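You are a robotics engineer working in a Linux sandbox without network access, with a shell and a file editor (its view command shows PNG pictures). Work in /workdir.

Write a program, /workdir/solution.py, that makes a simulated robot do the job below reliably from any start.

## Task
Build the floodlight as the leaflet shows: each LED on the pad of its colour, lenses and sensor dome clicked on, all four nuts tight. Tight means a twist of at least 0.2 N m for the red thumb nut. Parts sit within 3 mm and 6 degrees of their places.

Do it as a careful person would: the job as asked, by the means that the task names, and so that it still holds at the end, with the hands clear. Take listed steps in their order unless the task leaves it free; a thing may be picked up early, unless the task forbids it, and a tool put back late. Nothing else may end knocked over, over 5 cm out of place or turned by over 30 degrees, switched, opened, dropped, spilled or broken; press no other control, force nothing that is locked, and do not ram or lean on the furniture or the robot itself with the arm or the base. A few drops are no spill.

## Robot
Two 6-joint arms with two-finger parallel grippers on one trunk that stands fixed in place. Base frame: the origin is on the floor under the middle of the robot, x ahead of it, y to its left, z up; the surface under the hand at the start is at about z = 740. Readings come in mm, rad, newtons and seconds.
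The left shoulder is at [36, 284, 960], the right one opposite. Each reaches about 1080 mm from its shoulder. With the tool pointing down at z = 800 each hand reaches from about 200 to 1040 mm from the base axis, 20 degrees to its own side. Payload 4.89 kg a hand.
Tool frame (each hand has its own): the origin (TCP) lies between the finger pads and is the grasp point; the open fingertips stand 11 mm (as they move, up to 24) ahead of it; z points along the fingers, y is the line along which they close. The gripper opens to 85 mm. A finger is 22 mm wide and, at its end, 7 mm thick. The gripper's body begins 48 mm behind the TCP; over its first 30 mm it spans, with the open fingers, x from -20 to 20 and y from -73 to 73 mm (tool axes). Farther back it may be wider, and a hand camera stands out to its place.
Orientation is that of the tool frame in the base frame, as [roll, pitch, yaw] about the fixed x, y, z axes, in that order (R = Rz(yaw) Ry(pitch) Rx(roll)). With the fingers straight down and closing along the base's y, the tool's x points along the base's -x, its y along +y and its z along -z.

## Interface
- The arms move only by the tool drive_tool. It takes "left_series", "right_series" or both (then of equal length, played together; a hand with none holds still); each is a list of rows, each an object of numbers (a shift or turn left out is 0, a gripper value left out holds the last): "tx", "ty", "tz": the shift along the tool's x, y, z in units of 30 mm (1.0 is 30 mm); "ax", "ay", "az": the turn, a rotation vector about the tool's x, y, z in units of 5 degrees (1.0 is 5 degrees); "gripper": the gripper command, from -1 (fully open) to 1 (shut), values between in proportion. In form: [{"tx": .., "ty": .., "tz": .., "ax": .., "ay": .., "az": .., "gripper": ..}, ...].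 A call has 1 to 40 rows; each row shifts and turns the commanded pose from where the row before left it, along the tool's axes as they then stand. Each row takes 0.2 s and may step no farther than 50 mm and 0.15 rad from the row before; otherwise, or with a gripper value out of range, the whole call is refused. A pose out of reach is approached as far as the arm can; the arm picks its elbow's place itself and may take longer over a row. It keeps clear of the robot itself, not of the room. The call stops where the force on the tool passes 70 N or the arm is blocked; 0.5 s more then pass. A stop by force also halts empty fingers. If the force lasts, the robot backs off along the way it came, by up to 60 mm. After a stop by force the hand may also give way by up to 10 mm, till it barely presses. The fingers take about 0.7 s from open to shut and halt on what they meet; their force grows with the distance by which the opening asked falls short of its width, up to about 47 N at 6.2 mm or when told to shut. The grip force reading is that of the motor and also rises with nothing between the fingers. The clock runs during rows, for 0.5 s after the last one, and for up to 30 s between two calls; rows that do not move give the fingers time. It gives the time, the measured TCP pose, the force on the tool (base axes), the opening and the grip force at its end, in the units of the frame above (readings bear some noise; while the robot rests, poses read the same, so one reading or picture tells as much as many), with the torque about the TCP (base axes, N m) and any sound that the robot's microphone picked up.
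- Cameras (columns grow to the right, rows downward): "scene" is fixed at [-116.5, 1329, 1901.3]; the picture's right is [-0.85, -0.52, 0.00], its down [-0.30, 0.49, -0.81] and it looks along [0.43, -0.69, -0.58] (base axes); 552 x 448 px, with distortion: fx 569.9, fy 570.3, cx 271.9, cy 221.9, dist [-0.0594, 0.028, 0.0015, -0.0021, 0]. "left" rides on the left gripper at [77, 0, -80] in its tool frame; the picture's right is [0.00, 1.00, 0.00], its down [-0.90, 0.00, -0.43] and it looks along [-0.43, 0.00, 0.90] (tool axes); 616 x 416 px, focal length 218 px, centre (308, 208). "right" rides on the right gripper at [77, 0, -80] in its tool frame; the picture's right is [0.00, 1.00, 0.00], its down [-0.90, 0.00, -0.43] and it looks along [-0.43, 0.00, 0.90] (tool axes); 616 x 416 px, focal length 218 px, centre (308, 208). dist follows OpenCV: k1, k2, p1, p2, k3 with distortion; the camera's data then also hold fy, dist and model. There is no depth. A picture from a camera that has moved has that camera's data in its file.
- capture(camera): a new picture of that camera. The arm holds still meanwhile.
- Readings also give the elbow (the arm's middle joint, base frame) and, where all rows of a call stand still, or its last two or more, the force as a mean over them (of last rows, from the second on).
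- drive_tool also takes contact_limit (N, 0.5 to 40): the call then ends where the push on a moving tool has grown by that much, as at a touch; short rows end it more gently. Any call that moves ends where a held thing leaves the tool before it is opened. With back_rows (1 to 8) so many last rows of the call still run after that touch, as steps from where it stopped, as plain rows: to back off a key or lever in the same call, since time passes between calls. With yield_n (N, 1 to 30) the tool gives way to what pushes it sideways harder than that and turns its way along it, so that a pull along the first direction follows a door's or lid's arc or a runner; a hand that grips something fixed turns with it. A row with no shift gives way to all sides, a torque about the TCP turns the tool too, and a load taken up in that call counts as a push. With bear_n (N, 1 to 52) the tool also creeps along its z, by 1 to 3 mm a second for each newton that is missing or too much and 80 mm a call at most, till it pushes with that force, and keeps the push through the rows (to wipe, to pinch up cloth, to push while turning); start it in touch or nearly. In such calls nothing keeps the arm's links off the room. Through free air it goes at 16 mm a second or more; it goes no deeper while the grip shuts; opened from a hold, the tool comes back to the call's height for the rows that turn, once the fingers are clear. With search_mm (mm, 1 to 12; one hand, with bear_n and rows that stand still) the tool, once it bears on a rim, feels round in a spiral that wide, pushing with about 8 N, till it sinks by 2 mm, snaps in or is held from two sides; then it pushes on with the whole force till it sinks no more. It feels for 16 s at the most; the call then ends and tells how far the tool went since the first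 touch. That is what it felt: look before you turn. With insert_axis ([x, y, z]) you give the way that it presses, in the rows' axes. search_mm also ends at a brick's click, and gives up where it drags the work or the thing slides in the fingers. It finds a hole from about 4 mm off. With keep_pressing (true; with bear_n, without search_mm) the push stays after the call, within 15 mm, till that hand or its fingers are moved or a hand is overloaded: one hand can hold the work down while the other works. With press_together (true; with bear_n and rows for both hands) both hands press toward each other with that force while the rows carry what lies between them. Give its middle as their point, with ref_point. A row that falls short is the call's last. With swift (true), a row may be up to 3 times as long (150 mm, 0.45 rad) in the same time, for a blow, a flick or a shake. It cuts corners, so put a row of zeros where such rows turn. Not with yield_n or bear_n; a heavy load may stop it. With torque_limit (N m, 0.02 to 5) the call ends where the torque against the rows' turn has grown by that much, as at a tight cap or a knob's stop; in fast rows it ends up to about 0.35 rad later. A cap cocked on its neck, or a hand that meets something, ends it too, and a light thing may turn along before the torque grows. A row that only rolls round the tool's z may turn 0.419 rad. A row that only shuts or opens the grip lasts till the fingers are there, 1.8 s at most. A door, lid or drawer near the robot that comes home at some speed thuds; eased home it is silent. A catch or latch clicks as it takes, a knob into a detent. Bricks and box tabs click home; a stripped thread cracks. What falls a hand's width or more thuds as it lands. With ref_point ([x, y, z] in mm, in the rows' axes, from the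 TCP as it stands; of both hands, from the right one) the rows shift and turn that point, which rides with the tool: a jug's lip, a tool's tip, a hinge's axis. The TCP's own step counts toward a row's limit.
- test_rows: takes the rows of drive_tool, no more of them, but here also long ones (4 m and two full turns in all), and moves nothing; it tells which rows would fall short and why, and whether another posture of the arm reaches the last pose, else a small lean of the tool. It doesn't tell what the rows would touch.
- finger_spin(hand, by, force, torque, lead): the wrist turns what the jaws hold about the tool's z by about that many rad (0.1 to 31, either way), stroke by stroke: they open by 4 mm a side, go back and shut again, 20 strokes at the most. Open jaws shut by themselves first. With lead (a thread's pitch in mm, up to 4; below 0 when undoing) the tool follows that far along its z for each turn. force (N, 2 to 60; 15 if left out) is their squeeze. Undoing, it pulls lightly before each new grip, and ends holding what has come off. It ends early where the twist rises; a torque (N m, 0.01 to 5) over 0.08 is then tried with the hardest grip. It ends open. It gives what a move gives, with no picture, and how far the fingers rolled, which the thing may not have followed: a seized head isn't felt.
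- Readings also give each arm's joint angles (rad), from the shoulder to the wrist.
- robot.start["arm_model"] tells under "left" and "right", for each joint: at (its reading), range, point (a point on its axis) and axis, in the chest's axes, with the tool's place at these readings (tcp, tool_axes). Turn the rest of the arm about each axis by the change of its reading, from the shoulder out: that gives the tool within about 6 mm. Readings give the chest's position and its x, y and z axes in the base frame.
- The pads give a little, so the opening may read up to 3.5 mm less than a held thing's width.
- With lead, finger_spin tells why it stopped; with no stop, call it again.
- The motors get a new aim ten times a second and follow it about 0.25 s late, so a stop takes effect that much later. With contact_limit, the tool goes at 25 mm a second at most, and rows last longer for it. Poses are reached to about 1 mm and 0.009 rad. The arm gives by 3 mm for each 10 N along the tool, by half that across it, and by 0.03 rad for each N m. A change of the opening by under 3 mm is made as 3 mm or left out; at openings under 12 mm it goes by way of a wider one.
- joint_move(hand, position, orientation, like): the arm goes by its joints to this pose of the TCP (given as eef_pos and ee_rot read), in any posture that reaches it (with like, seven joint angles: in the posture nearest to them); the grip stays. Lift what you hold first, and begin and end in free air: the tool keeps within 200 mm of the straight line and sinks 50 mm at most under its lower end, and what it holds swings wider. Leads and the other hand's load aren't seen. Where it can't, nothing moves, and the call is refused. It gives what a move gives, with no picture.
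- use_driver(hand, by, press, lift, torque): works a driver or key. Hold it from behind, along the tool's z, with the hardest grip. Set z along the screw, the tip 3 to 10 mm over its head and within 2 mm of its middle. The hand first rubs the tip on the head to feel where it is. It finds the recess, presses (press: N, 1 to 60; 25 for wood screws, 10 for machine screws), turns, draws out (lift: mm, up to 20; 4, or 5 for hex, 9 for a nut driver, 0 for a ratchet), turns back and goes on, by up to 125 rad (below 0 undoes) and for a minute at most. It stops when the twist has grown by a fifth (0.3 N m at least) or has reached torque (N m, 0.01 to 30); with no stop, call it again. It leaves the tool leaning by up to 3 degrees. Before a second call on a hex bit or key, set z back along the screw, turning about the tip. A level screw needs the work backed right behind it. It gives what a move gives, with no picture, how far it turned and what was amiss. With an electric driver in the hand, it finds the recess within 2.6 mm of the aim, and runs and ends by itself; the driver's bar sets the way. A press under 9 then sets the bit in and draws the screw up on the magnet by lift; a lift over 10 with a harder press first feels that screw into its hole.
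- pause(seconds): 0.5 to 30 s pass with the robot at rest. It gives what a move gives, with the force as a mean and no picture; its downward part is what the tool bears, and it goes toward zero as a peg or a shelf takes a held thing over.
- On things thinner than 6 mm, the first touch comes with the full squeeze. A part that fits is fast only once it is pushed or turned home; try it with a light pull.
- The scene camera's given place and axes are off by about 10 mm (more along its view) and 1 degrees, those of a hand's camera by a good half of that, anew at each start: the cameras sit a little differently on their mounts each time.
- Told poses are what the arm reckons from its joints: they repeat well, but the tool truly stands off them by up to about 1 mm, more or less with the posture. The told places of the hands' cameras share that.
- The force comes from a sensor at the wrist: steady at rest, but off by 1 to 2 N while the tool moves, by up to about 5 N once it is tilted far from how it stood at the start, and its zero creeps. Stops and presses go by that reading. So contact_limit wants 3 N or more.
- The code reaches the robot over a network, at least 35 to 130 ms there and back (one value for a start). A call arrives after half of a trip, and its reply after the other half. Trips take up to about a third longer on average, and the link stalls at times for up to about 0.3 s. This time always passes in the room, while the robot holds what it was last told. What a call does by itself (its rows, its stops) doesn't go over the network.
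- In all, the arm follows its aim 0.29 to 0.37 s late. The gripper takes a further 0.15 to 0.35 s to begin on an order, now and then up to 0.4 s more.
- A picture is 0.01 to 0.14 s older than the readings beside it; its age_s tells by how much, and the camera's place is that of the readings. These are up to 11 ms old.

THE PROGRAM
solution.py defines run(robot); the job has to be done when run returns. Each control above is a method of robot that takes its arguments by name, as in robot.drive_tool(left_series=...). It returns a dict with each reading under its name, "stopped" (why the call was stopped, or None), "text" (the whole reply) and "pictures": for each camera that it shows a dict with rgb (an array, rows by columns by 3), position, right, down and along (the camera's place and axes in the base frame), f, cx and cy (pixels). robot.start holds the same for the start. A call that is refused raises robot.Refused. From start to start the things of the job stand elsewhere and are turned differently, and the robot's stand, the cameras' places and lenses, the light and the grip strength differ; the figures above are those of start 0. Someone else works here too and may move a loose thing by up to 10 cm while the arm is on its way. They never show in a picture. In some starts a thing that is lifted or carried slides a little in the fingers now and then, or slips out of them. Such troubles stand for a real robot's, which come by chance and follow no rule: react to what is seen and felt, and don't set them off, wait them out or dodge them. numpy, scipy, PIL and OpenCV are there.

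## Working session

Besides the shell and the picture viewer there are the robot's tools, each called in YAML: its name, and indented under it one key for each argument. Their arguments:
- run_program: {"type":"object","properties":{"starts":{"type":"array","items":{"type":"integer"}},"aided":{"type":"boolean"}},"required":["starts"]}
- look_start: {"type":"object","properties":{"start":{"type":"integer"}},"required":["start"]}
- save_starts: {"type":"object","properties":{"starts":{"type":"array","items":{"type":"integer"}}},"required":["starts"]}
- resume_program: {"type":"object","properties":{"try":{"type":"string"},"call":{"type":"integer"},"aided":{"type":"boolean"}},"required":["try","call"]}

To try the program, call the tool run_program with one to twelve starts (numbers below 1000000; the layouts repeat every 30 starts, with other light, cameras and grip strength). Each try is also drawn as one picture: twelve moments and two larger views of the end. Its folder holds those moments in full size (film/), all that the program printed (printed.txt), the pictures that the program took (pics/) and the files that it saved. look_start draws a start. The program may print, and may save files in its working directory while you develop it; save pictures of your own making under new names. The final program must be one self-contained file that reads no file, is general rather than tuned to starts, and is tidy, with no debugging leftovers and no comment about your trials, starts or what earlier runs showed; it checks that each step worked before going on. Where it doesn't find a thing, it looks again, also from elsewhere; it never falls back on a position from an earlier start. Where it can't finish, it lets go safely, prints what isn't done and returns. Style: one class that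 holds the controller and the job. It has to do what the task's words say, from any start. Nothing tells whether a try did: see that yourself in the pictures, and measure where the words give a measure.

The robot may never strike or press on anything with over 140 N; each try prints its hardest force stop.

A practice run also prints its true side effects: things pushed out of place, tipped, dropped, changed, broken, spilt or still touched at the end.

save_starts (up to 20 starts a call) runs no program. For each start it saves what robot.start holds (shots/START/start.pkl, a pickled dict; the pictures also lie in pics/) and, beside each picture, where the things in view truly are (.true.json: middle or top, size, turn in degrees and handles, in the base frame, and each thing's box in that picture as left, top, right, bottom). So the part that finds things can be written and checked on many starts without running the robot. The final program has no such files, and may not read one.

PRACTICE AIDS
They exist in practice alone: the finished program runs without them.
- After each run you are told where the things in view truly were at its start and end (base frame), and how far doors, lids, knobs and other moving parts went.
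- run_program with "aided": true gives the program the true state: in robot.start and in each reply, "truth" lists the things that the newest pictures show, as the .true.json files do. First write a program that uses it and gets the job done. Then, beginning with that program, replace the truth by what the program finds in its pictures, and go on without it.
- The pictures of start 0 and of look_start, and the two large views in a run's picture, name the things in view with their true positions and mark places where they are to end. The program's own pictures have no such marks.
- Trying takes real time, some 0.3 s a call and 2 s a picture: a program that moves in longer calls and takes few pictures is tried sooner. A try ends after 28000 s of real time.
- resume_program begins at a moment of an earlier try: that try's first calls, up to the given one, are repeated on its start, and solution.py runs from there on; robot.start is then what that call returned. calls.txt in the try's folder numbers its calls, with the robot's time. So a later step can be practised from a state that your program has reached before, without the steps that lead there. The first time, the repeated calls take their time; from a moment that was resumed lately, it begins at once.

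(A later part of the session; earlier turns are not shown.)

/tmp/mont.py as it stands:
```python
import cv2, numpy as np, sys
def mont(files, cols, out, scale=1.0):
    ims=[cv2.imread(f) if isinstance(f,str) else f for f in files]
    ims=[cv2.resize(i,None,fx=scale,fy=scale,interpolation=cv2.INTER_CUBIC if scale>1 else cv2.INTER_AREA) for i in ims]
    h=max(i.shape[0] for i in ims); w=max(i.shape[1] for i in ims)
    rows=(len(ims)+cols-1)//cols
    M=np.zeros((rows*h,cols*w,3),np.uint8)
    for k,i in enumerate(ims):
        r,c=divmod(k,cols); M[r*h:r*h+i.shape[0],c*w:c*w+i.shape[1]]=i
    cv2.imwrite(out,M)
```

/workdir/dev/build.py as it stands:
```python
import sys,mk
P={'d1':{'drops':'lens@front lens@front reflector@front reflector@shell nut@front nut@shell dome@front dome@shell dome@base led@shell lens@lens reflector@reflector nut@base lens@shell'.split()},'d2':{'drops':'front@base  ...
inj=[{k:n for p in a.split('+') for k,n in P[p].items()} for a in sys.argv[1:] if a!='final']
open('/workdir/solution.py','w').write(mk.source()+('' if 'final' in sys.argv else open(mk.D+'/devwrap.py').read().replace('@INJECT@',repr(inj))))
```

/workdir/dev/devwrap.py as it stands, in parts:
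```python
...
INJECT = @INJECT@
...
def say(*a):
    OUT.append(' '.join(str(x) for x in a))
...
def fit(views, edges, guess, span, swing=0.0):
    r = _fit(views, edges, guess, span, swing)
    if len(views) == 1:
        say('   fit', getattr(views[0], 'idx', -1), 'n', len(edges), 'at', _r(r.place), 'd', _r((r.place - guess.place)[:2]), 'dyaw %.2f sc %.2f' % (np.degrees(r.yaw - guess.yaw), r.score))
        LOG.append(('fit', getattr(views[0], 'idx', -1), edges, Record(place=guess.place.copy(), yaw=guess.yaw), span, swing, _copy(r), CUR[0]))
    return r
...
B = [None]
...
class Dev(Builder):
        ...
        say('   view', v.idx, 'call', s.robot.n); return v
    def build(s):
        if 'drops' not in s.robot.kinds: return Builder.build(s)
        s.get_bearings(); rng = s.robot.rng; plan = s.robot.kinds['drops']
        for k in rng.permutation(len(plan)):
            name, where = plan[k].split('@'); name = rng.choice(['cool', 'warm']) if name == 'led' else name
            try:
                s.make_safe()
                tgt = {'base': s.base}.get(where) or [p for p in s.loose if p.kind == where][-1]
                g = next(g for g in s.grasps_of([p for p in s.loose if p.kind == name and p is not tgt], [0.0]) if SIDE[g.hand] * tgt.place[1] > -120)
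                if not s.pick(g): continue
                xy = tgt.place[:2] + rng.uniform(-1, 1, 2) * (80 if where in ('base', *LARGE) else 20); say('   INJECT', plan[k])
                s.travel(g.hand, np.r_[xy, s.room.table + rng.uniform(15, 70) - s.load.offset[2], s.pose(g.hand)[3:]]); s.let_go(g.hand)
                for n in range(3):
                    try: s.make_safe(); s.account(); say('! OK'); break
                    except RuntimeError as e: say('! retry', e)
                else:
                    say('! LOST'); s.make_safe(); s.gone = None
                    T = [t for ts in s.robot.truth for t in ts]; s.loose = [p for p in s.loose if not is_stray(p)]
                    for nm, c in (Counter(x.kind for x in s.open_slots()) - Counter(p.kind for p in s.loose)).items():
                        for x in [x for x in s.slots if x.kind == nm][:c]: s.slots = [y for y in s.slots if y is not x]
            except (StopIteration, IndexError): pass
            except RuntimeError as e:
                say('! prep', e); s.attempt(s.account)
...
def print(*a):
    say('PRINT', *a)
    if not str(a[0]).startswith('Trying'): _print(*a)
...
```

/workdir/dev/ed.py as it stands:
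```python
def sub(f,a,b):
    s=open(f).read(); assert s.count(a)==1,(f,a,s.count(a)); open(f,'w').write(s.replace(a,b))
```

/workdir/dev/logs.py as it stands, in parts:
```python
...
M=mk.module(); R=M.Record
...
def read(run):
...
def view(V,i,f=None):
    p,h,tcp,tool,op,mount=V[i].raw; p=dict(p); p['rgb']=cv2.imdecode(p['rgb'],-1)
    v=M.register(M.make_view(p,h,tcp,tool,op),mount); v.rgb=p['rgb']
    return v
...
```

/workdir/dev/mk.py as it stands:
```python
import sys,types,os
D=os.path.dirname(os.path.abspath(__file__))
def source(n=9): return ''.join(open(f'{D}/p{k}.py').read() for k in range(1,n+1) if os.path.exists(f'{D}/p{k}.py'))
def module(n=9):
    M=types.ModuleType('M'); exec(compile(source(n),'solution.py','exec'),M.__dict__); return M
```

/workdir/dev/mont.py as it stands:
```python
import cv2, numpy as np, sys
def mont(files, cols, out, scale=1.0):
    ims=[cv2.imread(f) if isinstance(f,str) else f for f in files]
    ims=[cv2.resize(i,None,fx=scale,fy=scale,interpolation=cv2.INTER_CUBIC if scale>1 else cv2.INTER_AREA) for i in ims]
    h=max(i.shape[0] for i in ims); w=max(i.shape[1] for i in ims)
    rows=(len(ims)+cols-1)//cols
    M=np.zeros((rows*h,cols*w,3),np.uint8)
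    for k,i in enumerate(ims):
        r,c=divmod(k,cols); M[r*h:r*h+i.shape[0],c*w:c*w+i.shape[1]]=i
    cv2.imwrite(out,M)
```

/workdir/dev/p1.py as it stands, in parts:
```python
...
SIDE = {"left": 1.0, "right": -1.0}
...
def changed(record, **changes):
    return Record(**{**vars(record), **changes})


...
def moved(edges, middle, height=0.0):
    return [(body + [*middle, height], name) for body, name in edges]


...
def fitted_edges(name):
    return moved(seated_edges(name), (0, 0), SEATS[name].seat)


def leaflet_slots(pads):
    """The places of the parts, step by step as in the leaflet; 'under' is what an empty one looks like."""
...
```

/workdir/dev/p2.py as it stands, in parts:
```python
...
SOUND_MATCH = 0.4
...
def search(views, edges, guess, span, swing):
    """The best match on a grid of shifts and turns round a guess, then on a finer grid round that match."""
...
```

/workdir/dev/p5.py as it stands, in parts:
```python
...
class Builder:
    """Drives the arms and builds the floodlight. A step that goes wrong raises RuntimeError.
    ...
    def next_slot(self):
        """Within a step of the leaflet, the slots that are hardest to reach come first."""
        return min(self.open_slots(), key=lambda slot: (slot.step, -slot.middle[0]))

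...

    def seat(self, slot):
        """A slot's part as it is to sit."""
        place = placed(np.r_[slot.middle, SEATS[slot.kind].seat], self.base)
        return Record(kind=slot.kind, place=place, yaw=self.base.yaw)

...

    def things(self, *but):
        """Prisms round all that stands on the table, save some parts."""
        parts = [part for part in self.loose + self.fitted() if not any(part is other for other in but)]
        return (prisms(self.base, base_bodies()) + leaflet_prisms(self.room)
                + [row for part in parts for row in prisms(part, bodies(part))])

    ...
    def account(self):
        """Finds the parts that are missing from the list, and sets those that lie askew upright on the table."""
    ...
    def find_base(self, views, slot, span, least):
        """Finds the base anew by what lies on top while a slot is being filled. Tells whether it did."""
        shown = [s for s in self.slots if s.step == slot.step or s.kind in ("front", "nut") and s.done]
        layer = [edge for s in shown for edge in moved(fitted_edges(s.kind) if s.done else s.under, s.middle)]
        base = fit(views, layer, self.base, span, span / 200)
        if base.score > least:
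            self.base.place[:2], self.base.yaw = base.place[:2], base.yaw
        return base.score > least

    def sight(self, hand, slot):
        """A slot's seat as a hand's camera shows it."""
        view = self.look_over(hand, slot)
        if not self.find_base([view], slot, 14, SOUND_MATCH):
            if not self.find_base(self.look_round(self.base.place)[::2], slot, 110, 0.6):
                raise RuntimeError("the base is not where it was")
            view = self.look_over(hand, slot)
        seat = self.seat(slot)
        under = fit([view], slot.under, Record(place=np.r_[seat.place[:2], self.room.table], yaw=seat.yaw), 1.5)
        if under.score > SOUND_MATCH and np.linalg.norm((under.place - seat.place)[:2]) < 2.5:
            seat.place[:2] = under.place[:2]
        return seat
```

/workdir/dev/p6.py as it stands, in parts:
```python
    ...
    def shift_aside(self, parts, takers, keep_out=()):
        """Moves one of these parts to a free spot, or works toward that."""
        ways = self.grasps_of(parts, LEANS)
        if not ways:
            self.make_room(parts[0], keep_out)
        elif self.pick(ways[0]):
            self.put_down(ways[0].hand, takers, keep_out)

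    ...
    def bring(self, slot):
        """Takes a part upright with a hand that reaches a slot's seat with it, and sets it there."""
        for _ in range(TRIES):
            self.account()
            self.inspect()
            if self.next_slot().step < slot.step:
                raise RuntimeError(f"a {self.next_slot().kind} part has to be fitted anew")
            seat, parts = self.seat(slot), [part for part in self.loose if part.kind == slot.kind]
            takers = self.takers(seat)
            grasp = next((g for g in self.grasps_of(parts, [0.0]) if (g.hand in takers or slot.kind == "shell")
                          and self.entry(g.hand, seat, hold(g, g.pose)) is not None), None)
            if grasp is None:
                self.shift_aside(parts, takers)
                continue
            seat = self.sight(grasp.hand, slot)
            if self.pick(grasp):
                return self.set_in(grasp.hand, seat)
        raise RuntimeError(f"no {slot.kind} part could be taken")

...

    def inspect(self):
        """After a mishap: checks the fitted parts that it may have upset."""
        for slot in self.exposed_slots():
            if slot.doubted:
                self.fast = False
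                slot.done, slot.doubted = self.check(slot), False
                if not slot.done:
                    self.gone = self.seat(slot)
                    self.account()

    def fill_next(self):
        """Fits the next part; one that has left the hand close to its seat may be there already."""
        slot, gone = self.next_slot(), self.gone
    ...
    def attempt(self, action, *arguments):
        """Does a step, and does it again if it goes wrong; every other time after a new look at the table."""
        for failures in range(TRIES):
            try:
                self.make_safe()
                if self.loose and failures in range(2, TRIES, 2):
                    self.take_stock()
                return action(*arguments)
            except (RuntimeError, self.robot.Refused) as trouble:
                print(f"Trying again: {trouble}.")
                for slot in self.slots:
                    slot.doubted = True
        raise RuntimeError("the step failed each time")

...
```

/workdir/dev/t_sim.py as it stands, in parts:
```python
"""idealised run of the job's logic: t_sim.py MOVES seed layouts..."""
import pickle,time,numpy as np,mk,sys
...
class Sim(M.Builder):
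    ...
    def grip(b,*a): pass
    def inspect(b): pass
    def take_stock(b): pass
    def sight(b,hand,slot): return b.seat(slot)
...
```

View /workdir/dev/m.png

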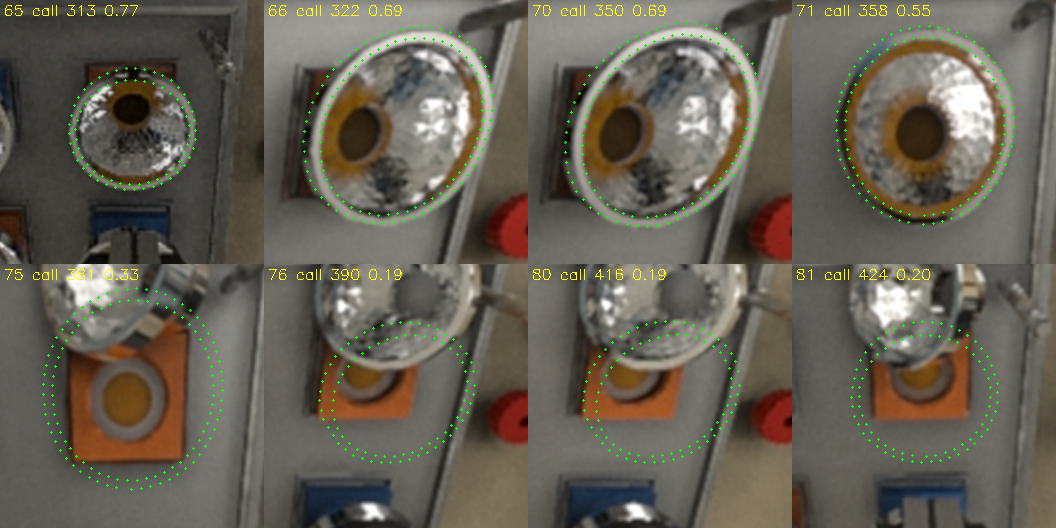

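```bash
cd /workdir/dev && T=../runs/027_start200/trace.txt; awk '$1>=357 && $1<=382 || /^[<>]/ && f {print} $1==357{f=1} $1==382{f=0}' $T | cut -c1-175 | head -40; cat > t_200.py <<'E'
from logs import *
V,F=read('027_start200')
cv2.imwrite('m.png',np.hstack([view(V,i).rgb[:,:,::-1] for i in (74,75)]))
E
python t_200.py
```

```text
  357 636s r drive_ 7  [785.3, -0.8, 900.1] F [0.1, -0.2, -0.3] w 0.0   
> pick ('right', 'lens', [689.16, -203.88, 765.54, 0.13, 0.0], 64.0, 12.0, 0.0)
  359 639s r drive_ 1  [785.3, -0.9, 900.0] F [0.2, -0.3, -0.7] w 63.5   
  360 642s r drive_ 13  [689.5, -203.7, 822.8] F [0.1, 0.5, -1.0] w 63.5   
  361 644s r drive_ 7 {'contact_limit': 4} [688.9, -204.2, 793.0] F [0.7, -0.1, -0.2] w 63.5   
  363 646s r drive_ 6 {'contact_limit': 4} [688.8, -204.4, 765.6] F [0.2, -0.1, -1.1] w 63.5   
  364 648s r drive_ 1  [688.8, -204.4, 765.7] F [0.3, -0.1, -0.3] w 49.7   
< load [-0.04, 0.0, -25.35] 0.0
> set_in right ('lens', [786.8, 0.14, 804.36])
  366 651s r drive_ 13  [786.4, 0.6, 842.5] F [0.1, 0.4, -0.7] w 49.7   
> feel right [786.83, 0.14, 829.71, -0.0, 0.0] 8.0
  368 652s r drive_ 1 {'contact_limit': 4} [786.6, 0.1, 837.8] F [0.2, 0.0, -0.7] w 49.7   
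  369 655s r drive_ 9 {'contact_limit': 4} [786.5, 0.3, 830.9] F [0.3, 0.3, 0.3] w 49.7 stopped in row 9 (right hand): the force on the tool changed by as muc  
< feel 1.19 miss [-0.33, 0.16, -0.0]
  370 656s r drive_ 4 {'bear_n': 15} [786.9, 0.5, 830.6] F [-3.1, -1.6, 15.8] w 49.7   
  371 658s r drive_ 4 {'bear_n': 25} [787.0, 0.6, 830.5] F [-6.0, -3.3, 25.4] w 49.7   
  372 659s r drive_ 4 {'bear_n': 35} [787.6, 0.8, 828.9] F [-5.9, -2.1, 31.8] w 49.7  snap 
  373 660s r drive_ 1  [787.4, 0.9, 829.2] F [-2.4, -0.4, 16.0] w 49.7   
  374 661s r drive_ 1  [787.4, 0.8, 829.3] F [-0.7, 0.5, 8.9] w 49.7   
  375 662s r drive_ 1  [787.3, 0.7, 829.4] F [0.7, 1.1, 5.1] w 49.7   
  376 663s r drive_ 1  [786.9, 0.5, 829.6] F [0.8, 0.9, 3.2] w 49.7   
  377 664s r drive_ 1  [786.7, 0.3, 827.9] F [0.4, -0.2, -1.3] w 58.0   
> check ('lens', [36.0, 36.0])
  378 666s r drive_ 7  [786.5, 0.2, 889.7] F [0.0, 0.3, -1.1] w 58.0   
  379 668s r drive_ 1  [786.5, 0.2, 889.6] F [0.1, 0.0, -1.0] w 0.0   
  380 670s r drive_ 5  [785.9, -0.7, 899.4] F [0.5, 0.7, -1.5] w 0.0   
  382 673s r drive_ 1  [785.9, -0.7, 899.3] F [0.6, 0.6, -1.3] w 38.0   
```

View /workdir/dev/m.png

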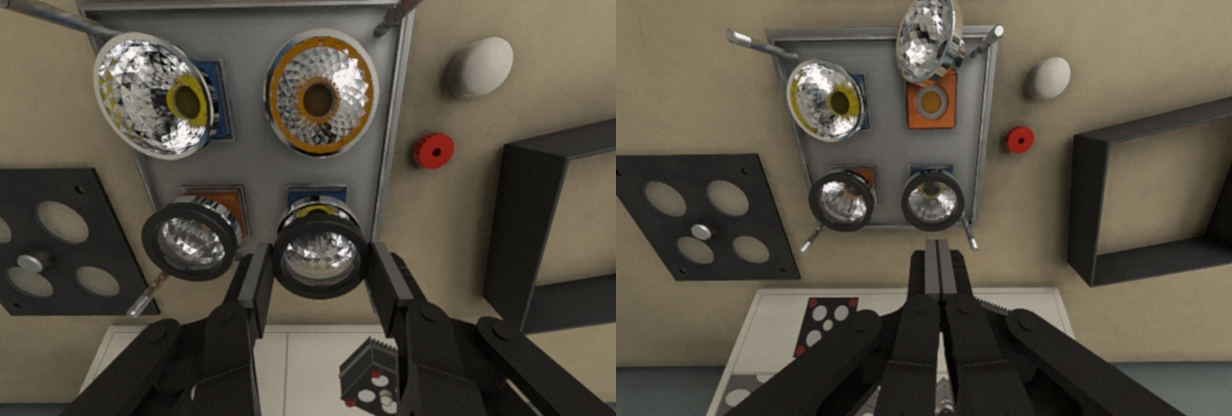

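```bash
cd /workdir/dev && cat > t_under.py <<'E'
import glob,re,collections,numpy as np
S=collections.defaultdict(list); B=collections.defaultdict(list)
for d in sorted(glob.glob('/workdir/runs/02[2-9]_*')):
    try: L=open(d+'/trace.txt').read().split('\n')
    except OSError: continue
    for i,l in enumerate(L):
        if l.startswith('> sight'):
            kind=re.search(r"\('(\w+)",l)[1]; fs=[]
            for m in L[i+1:]:
                if m[:1] in '<>!P': break
                if m.startswith('   fit'): fs.append((float(m.split()[-1]),int(m.split()[1])))
            if len(fs)>=2: S[kind].append((fs[-1][0],d[-12:],fs[-1][1])); B[kind].append(fs[0][0])
for k,v in S.items():
    s=np.array([x[0] for x in v]); print(k,len(s),np.percentile(s,[1,5,50]).round(2),'base',np.percentile(B[k],[1,5,50]).round(2),sorted(v)[:5])
E
python t_under.py
```

```text
warm 101 [0.9  0.93 1.  ] base [0.66 0.69 0.83] [(0.79, '/022_start96', 49), (0.9, '024_start107', 26), (0.9, '027_start204', 42), (0.91, '024_start116', 44), (0.93, '022_start101', 57)]
cool 115 [0.89 0.96 1.  ] base [0.77 0.79 0.91] [(0.81, '026_start145', 92), (0.88, '024_start107', 36), (0.95, '/022_start94', 36), (0.95, '024_start111', 37), (0.95, '025_start123', 54)]
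reflector 195 [0.55 0.58 0.72] base [0.48 0.55 0.63] [(0.53, '024_start107', 66), (0.53, '026_start137', 79), (0.55, '026_start154', 61), (0.55, '026_start154', 91), (0.56, '024_start108', 46)]
lens 200 [0.66 0.68 0.75] base [0.49 0.53 0.67] [(0.19, '027_start200', 81), (0.59, '027_start204', 108), (0.66, '026_start154', 330), (0.66, '027_start200', 71), (0.66, '027_start202', 71)]
shell 57 [0.54 0.59 0.71] base [0.45 0.57 0.69] [(0.52, '/022_start96', 109), (0.56, '024_start107', 128), (0.57, '025_start118', 241), (0.59, '/022_start98', 98), (0.59, '024_start107', 112)]
front 45 [0.73 0.75 0.95] base [0.72 0.74 0.95] [(0.72, '027_start202', 102), (0.74, '/022_start96', 144), (0.74, '027_start204', 125), (0.8, '024_start107', 133), (0.8, '026_start154', 340)]
nut 169 [0.82 0.94 1.  ] base [0.57 0.61 0.77] [(0.79, '/022_start98', 118), (0.81, '022_start101', 207), (0.82, '026_start142', 239), (0.82, '026_start149', 306), (0.83, '027_start207', 138)]
dome 41 [0.66 0.9  0.97] base [0.51 0.55 0.61] [(0.58, '026_start137', 239), (0.78, '025_start120', 172), (0.9, '/022_start96', 168), (0.9, '024_start114', 164), (0.91, '026_start149', 349)]
```

```bash
cd /workdir/dev && export OMP_NUM_THREADS=1 OPENBLAS_NUM_THREADS=1 && mkdir -p old4 && cp p?.py old4/ && python - <<'E'
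from ed import sub
sub('p5.py','''        """A slot's seat as a hand's camera shows it."""''','''        """A slot's seat as a hand's camera shows it. If it looks wrong, the fitted parts are in doubt."""''')
sub('p5.py','''        if under.score > SOUND_MATCH and np.linalg.norm((under.place - seat.place)[:2]) < 2.5:
''','''        if under.score < SOUND_MATCH:
            self.doubt()
        elif np.linalg.norm((under.place - seat.place)[:2]) < 2.5:
''')
sub('p5.py','''    def seat(self, slot):''','''    def doubt(self):
        for slot in self.slots:
            slot.doubted = True

    def seat(self, slot):''')
sub('p6.py','''                for slot in self.slots:
                    slot.doubted = True
''','''                self.doubt()
''')
sub('p6.py','''            self.inspect()
            if self.next_slot().step < slot.step:
                raise RuntimeError(f"a {self.next_slot().kind} part has to be fitted anew")
''','''            self.inspect(slot.step)
''')
sub('p6.py','''            seat = self.sight(grasp.hand, slot)
''','''            seat = self.sight(grasp.hand, slot)
            self.inspect(slot.step)
''')
sub('p6.py','''    def inspect(self):
        """After a mishap: checks the fitted parts that it may have upset."""''','''    def inspect(self, step):
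        """Checks the fitted parts that are in doubt, and that all steps before this one still stand."""''')
sub('p6.py','''                    self.gone = self.seat(slot)
                    self.account()
''','''                    self.gone = self.seat(slot)
                    self.account()
        if self.next_slot().step < step:
            raise RuntimeError(f"a {self.next_slot().kind} part has to be fitted anew")
''')
sub('devwrap.py','''    def build(s):
''','''    def fill_next(s):
        nxt = s.next_slot(); todo = s.robot.kinds.get('steal', ())
        if nxt.step in todo and not s.gone:
            s.robot.kinds['steal'] = [x for x in todo if x != nxt.step]; s.account(); s.inspect(nxt.step)
            slot = [x for x in s.slots if x.step == nxt.step - 1][s.robot.rng.integers(4)]; slot.done = False
            part = changed(s.seat(slot), confirmed=True); s.loose.append(part); say('   INJECT steal', slot.kind, slot.middle)
            s.shift_aside([part], SIDE); s.account(); s.loose.pop(); slot.done = True
        Builder.fill_next(s)
    def build(s):
''')
sub('build.py',"P={","P={'steal':{'steal':[1,2]},")
sub('t_sim.py','def inspect(b): pass','def inspect(b,step): pass')
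E
python t_sim.py 0 [0] 25 3 && python build.py steal
```

```text
25 0 ok 801>801 5s nut944,55/0.3 nut906,-496/0.1 nut987,-457/0.1 war931,2/0.3
3 0 ok 850>810 7s len713,-65/0.0 dom1003,15/0.6 ref982,432/0.1 ref986,91/0.3 len688,-227/0.0
```

run_program:
  starts: [160,161,164]
  aided: true

```text
start 160: the program ran to its end; ended at 2310 s after 896 calls; force stops 0; side effects: none; picture: runs/028_start160/film.png
truly, at the start (base frame, mm): warm flood led middle [539.0, 200.0, 746.0], turned 4.0 degrees; flood reflector middle [338.0, 37.0, 756.0], turned 39.0 degrees; cool flood led middle [644.0, 483.0, 746.0], turned -157.0 degrees; flood reflector middle [427.0, 128.0, 756.0], turned 161.0 degrees; warm flood led middle [588.0, -162.0, 746.0], turned 32.0 degrees; flood reflector middle [406.0, 367.0, 756.0], turned -179.0 degrees; cool flood led middle [453.0, -155.0, 746.0], turned -51.0 degrees; flood reflector middle [735.0, 429.0, 756.0], turned 16.0 degrees; floodlight shell middle [745.0, 245.0, 763.0], turned -90.0 degrees; floodlight front middle [745.0, -215.0, 748.0], turned -90.0 degrees; flood lens middle [477.0, 23.0, 745.0], turned -171.0 degrees; red thumb nut middle [589.0, 324.0, 747.0], turned -17.0 degrees; flood lens middle [577.0, -274.0, 745.0], turned 105.0 degrees; red thumb nut middle [781.0, 85.0, 747.0], turned -145.0 degrees; flood lens middle [523.0, -387.0, 745.0], turned 50.0 degrees; red thumb nut middle [618.0, -345.0, 747.0], turned 3.0 degrees
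truly, at the end (base frame, mm): warm flood led middle [614.0, 51.0, 776.0], turned 0.0 degrees; flood reflector middle [687.0, 51.0, 791.0], turned 74.0 degrees; cool flood led middle [614.0, -21.0, 776.0], turned 180.0 degrees; flood reflector middle [687.0, -22.0, 791.0], turned 115.0 degrees; warm flood led middle [686.0, -22.0, 776.0], turned 0.0 degrees; flood reflector middle [614.0, 52.0, 791.0], turned 167.0 degrees; cool flood led middle [686.0, 51.0, 776.0], turned 0.0 degrees; flood reflector middle [615.0, -20.0, 791.0], turned 72.0 degrees; floodlight shell middle [650.0, 15.0, 793.0], turned -90.0 degrees; floodlight front middle [650.0, 15.0, 824.0], turned -90.0 degrees; flood lens middle [687.0, -22.0, 810.0], turned -142.0 degrees; red thumb nut middle [582.0, -53.0, 827.0], turned -40.0 degrees; flood lens middle [687.0, 51.0, 810.0], turned 104.0 degrees; red thumb nut middle [718.0, 83.0, 827.0], turned 176.0 degrees; flood lens middle [614.0, 52.0, 810.0], turned 66.0 degrees; red thumb nut middle [582.0, 83.0, 827.0], turned -9.0 degrees
The floodlight is built.
calls 896 sim 2310 s real 3068 s retries 2

start 161: the program ran to its end; ended at 2675 s after 1084 calls; force stops 0; side effects: none; picture: runs/028_start161/film.png
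truly, at the start (base frame, mm): warm flood led middle [660.0, -143.0, 746.0], turned -24.0 degrees; flood reflector middle [569.0, 166.0, 756.0], turned -66.0 degrees; cool flood led middle [680.0, 270.0, 746.0], turned 25.0 degrees; flood reflector middle [504.0, 263.0, 756.0], turned 63.0 degrees; warm flood led middle [575.0, 61.0, 746.0], turned -59.0 degrees; flood reflector middle [736.0, 498.0, 756.0], turned 58.0 degrees; cool flood led middle [693.0, -400.0, 746.0], turned 63.0 degrees; flood reflector middle [803.0, 401.0, 756.0], turned -175.0 degrees; floodlight shell middle [824.0, 262.0, 763.0], turned -81.0 degrees; floodlight front middle [837.0, -241.0, 748.0], turned -95.0 degrees; flood lens middle [585.0, -37.0, 745.0], turned 180.0 degrees; red thumb nut middle [661.0, 412.0, 747.0], turned 20.0 degrees; flood lens middle [847.0, -408.0, 745.0], turned 174.0 degrees; red thumb nut middle [576.0, 339.0, 747.0], turned -84.0 degrees; flood lens middle [477.0, 102.0, 745.0], turned -3.0 degrees; red thumb nut middle [602.0, -133.0, 747.0], turned -159.0 degrees
truly, at the end (base frame, mm): warm flood led middle [714.0, 50.0, 776.0], turned 0.0 degrees; flood reflector middle [786.0, -22.0, 791.0], turned -65.0 degrees; flood reflector middle [786.0, 49.0, 791.0], turned 63.0 degrees; warm flood led middle [786.0, -22.0, 776.0], turned -90.0 degrees; flood reflector middle [714.0, 49.0, 791.0], turned 45.0 degrees; cool flood led middle [714.0, -22.0, 776.0], turned -180.0 degrees; flood reflector middle [715.0, -23.0, 791.0], turned -170.0 degrees; floodlight shell middle [750.0, 14.0, 793.0], turned -90.0 degrees; floodlight front middle [750.0, 13.0, 824.0], turned -90.0 degrees; flood lens middle [786.0, -22.0, 810.0], turned -150.0 degrees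; red thumb nut middle [682.0, -54.0, 827.0], turned -9.0 degrees; flood lens middle [714.0, 49.0, 810.0], turned -178.0 degrees; red thumb nut middle [818.0, 82.0, 827.0], turned -91.0 degrees; flood lens middle [786.0, 49.0, 810.0], turned 20.0 degrees; red thumb nut middle [818.0, -54.0, 827.0], turned 172.0 degrees; flood lens middle [715.0, -23.0, 810.0], turned -36.0 degrees
The floodlight is built.
calls 1084 sim 2675 s real 3344 s retries 4

start 164: the program ran to its end; ended at 3032 s after 1313 calls; force stops 0; side effects: none; picture: runs/028_start164/film.png
truly, at the start (base frame, mm): warm flood led middle [454.0, -93.0, 746.0], turned 1.0 degrees; flood reflector middle [665.0, 269.0, 756.0], turned 3.0 degrees; cool flood led middle [888.0, 43.0, 746.0], turned 55.0 degrees; flood reflector middle [864.0, 427.0, 756.0], turned -40.0 degrees; warm flood led middle [571.0, 135.0, 746.0], turned -55.0 degrees; flood reflector middle [499.0, 320.0, 756.0], turned -157.0 degrees; cool flood led middle [560.0, 43.0, 746.0], turned -72.0 degrees; flood reflector middle [664.0, 152.0, 756.0], turned 105.0 degrees; floodlight shell middle [838.0, 273.0, 763.0], turned -89.0 degrees; floodlight front middle [837.0, -234.0, 748.0], turned -94.0 degrees; flood lens middle [600.0, -66.0, 745.0], turned -91.0 degrees; red thumb nut middle [716.0, 341.0, 747.0], turned 102.0 degrees; flood lens middle [446.0, -166.0, 745.0], turned -65.0 degrees; red thumb nut middle [959.0, 335.0, 747.0], turned -124.0 degrees; flood lens middle [885.0, -63.0, 745.0], turned -104.0 degrees; red thumb nut middle [643.0, -214.0, 747.0], turned -103.0 degrees
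truly, at the end (base frame, mm): warm flood led middle [714.0, 51.0, 776.0], turned 0.0 degrees; flood reflector middle [787.0, 50.0, 791.0], turned -12.0 degrees; cool flood led middle [714.0, -22.0, 776.0], turned 90.0 degrees; flood reflector middle [714.0, 50.0, 791.0], turned -71.0 degrees; flood reflector middle [714.0, -22.0, 791.0], turned -165.0 degrees; flood reflector middle [786.0, -21.0, 791.0], turned 128.0 degrees; floodlight shell middle [750.0, 15.0, 793.0], turned -90.0 degrees; floodlight front middle [751.0, 15.0, 824.0], turned -90.0 degrees; flood lens middle [786.0, -21.0, 810.0], turned -114.0 degrees; red thumb nut middle [818.0, 83.0, 827.0], turned 81.0 degrees; flood lens middle [714.0, -22.0, 810.0], turned -21.0 degrees; red thumb nut middle [682.0, 83.0, 827.0], turned -148.0 degrees; flood lens middle [787.0, 50.0, 810.0], turned -119.0 degrees; red thumb nut middle [818.0, -53.0, 827.0], turned -126.0 degrees; flood lens middle [714.0, 50.0, 810.0], turned -132.0 degrees; red thumb nut middle [682.0, -53.0, 827.0], turned 134.0 degrees
The floodlight is built.
calls 1313 sim 3032 s real 3565 s retries 12
```

```bash
cd /workdir/dev; for d in ../runs/028_*; do echo "$(basename $d) snaps $(grep -c ' snap' $d/trace.txt) torque $(grep -c 'rose to the torque' $d/trace.txt)"; grep -n '^PRINT Trying\|INJECT' $d/trace.txt | sed 's/PRINT Trying again://' | cut -c1-90; done
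```

```text
028_start160 snaps 5 torque 4
253:   INJECT steal cool [-36. -36.]
470: a cool part has to be fitted anew.
659:   INJECT steal reflector [-36. -36.]
851: a reflector part has to be fitted anew.
028_start161 snaps 5 torque 4
227: the warm part is not where it was.
349:   INJECT steal cool [-36. -36.]
495: the reflector part does not go into its seat.
639: a cool part has to be fitted anew.
861:   INJECT steal reflector [ 36. -36.]
966: a reflector part has to be fitted anew.
028_start164 snaps 5 torque 4
174: the cool part is not where it was.
330:   INJECT steal cool [36. 36.]
427: the reflector part does not go into its seat.
529: a cool part has to be fitted anew.
738: the reflector part has slipped out of the fingers.
858:   INJECT steal reflector [-36.  36.]
1089: a reflector part has to be fitted anew.
1127: the base is not where it was.
1228: the base is not where it was.
1266: the base is not where it was.
1331: the base is not where it was.
1365: the base is not where it was.
1428: the base is not where it was.
1462: the base is not where it was.
```

```bash
cd /workdir/dev && T=../runs/028_start164/trace.txt; sed -n '1000,1128p;1460,1530p' $T | grep -v "   view\|^  [0-9]\|feel" | cut -c1-150
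```

```text
   fit 133 n 10 at [750.44, 13.79, 739.7] d [0.84, -0.88] dyaw -1.19 sc 0.51
   fit 133 n 4 at [714.04, -21.9, 739.67] d [-0.05, -0.03] dyaw -0.00 sc 0.82
> pick ('left', 'lens', [445.79, -165.72, 764.86, -0.79, 0.0], 64.0, 12.0, 0.0)
   fit 134 n 1 at [445.42, -165.69, 739.67] d [-0.37, 0.03] dyaw -0.00 sc 1.00
< load [0.43, 0.0, -25.53] 0.0
> set_in left ('lens', [714.04, -21.9, 803.7])
   drift 135 136 0.0
> check ('lens', [-36.0, -36.0])
   fit 137 n 10 at [734.97, 0.06, 739.7] d [-15.46, -13.73] dyaw 3.03 sc 0.22
   fit 137 n 1 at [714.07, -22.2, 803.7] d [-0.03, -0.33] dyaw -0.00 sc 0.90
   fit 137 n 1 at [714.15, -22.19, 803.46] d [0.08, 0.01] dyaw -0.00 sc 0.90
< check True
> bring ('lens', [-36.0, 36.0])
> sight right ('lens', [-36.0, 36.0])
   fit 138 n 7 at [749.55, 14.93, 739.7] d [-0.89, 1.14] dyaw 1.64 sc 0.48
   fit 138 n 4 at [712.48, 51.21, 739.67] d [-0.39, 0.97] dyaw 0.00 sc 0.35
> check ('reflector', [-36.0, 36.0])
   fit 139 n 16 at [748.07, 14.86, 739.7] d [-1.47, -0.07] dyaw -1.40 sc 0.31
   fit 139 n 4 at [712.42, 50.98, 774.7] d [-0.45, 0.74] dyaw -0.00 sc 0.32
< check False
> look_for reflector [712.87, 50.24, 774.7]
   again 140 reflector near [712.87, 50.24, 774.7] -> ([695.21, 165.04, 739.67], 'tilt 0', 'upright', 49) TRUE [([695.0, 165.0, 756.0], 0)] 9s
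   again 145 reflector near [695.21, 165.04, 739.67] -> ([695.26, 164.99, 739.67], 'tilt 0', 'upright', 48) TRUE [([695.0, 165.0, 756.0], 0)] 8s
! bring a reflector part has to be fitted anew
PRINT Trying again: a reflector part has to be fitted anew.
> bring ('reflector', [-36.0, 36.0])
> check ('warm', [-36.0, 36.0])
   fit 150 n 8 at [748.42, 14.93, 739.7] d [-1.13, -0.0] dyaw -1.52 sc 0.38
   fit 150 n 2 at [712.74, 50.94, 769.7] d [-0.13, 0.7] dyaw -0.80 sc 0.66
   fit 150 n 2 at [712.71, 50.97, 769.8] d [-0.04, 0.04] dyaw 0.00 sc 0.67
< check True
> sight right ('reflector', [-36.0, 36.0])
   fit 151 n 14 at [748.92, 14.86, 739.7] d [-0.63, -0.07] dyaw -1.67 sc 0.40
! sight the base is not where it was
PRINT Trying again: the base is not where it was.
> take_stock
! sight the base is not where it was
PRINT Trying again: the base is not where it was.
> take_stock
! stock missing {}
> bring ('reflector', [-36.0, 36.0])
> check ('warm', [-36.0, 36.0])
   fit 264 n 8 at [748.89, 14.88, 739.7] d [-0.66, -0.05] dyaw -2.08 sc 0.39
   fit 264 n 2 at [713.55, 50.92, 769.7] d [0.68, 0.68] dyaw -1.13 sc 0.74
   fit 264 n 2 at [713.49, 50.86, 769.8] d [-0.06, -0.06] dyaw -0.00 sc 0.74
< check True
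> sight right ('reflector', [-36.0, 36.0])
   fit 265 n 14 at [748.77, 14.71, 739.7] d [-0.77, -0.23] dyaw -1.61 sc 0.42
   fit 265 n 2 at [713.14, 51.03, 739.67] d [0.04, -0.0] dyaw -0.00 sc 0.60
> pick ('right', 'reflector', [695.26, 164.99, 782.86, 0.79, 0.0], 64.0, 11.8, 0.0)
   fit 266 n 2 at [695.16, 164.76, 739.67] d [-0.1, -0.24] dyaw -0.00 sc 0.87
< load [-0.34, 0.0, -43.33] 0.0
> set_in right ('reflector', [713.14, 51.03, 774.7])
   drift 267 268 0.0
```

```bash
cd /workdir/dev && export OMP_NUM_THREADS=1 OPENBLAS_NUM_THREADS=1 && python - <<'E'
from ed import sub
sub('p5.py','''        layer = [edge for s in shown for edge in moved(fitted_edges(s.kind) if s.done else s.under, s.middle)]
        base = fit(views, layer, self.base, span, span / 200)
''','''        base = fit(views, [edge for s in shown for edge in self.top_edges(s)], self.base, span, span / 200)
''')
sub('p5.py','''    def things(self, *but):''','''    def top_edges(self, slot):
        """The edges of what now lies on top at a slot."""
        names = [other.kind for other in self.slots if other.done and (other.middle == slot.middle).all()]
        return moved(fitted_edges(names[-1]) if slot.done else slot.under, slot.middle)

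    def things(self, *but):''')
E
cat > t_164.py <<'E'
from logs import *
V,F=read('028_start164')
b=M.Builder.__new__(M.Builder); b.slots=M.leaflet_slots(['cool','warm','cool','warm'])
for s in b.slots: s.done=s.step==0 or s.step<3 and tuple(s.middle)!=(-36,36)
slot=b.next_slot(); layer=[e for s in b.slots if s.step==slot.step for e in b.top_edges(s)]
g=R(place=np.array([749.55,14.93,739.7]),yaw=np.radians(1.5))
for i in (151,265):
    r=M.fit([view(V,i)],layer,g,14,.07); print(i,r.place,np.degrees(r.yaw).round(2),round(r.score,2))
for d in ((0,0),(40,-30),(-60,50)):
    r=M.fit([view(V,i) for i in (152,154,156)],layer,M.changed(g,place=g.place+[*d,0]),110,.55); print(d,r.place,np.degrees(r.yaw).round(2),round(r.score,2))
r=M.fit([view(V,i) for i in (152,154,156)],layer,g,14,.07); print(r.place,np.degrees(r.yaw).round(2),round(r.score,2))
print([(f.idx,round(np.degrees(f.res.yaw),1),round(f.res.score,2)) for f in F if len(f.edges)>6 and 110<f.idx<140])
E
python t_164.py | sed 's/np.float64//g'
```

```text
151 [749.96  14.5  739.7 ] 0.8 0.76
265 [749.72  14.49 739.7 ] 0.88 0.78
(0, 0) [750.47  14.33 739.7 ] -0.0 0.62
(40, -30) [750.47  14.34 739.7 ] 0.0 0.63
(-60, 50) [750.46  14.34 739.7 ] 0.01 0.62
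[750.46  14.32 739.7 ] 0.01 0.63
[(112, (-0.9), (0.52)), (113, (1.3), (0.36)), (114, (-0.1), (0.56)), (115, (-0.2), (0.57)), (116, (0.9), (0.58)), (120, (1.3), (0.51)), (123, (-0.1), (0.42)), (127, (-0.0), (0.42)), (128, (-0.2), (0.51)), (132, (0.6), (0.45)), (133, (-0.5), (0.51)), (137, (2.5), (0.22)), (138, (1.1), (0.48)), (139, (-0.3), (0.31))]
```

```bash
cd /workdir/dev && python - <<'E'
from ed import sub
sub('p5.py','slot, 110, 0.6):','slot, 110, 0.5):')
sub('p6.py','''            except (RuntimeError, self.robot.Refused) as trouble:
                print(f"Trying again''','''            except (RuntimeError, ValueError, self.robot.Refused) as trouble:
                print(f"Trying again''')
E
python build.py final; cd ..; awk 'length>120{print FNR}' solution.py; grep -c "^class " solution.py; grep -n "open(\|pickle\|truth\|INJECT" solution.py; python -c "import solution"; md5sum solution.py; wc -l solution.py
```

```text
1
3acc905b817f543fc8ed906c40d99471  solution.py
1787 solution.py
```

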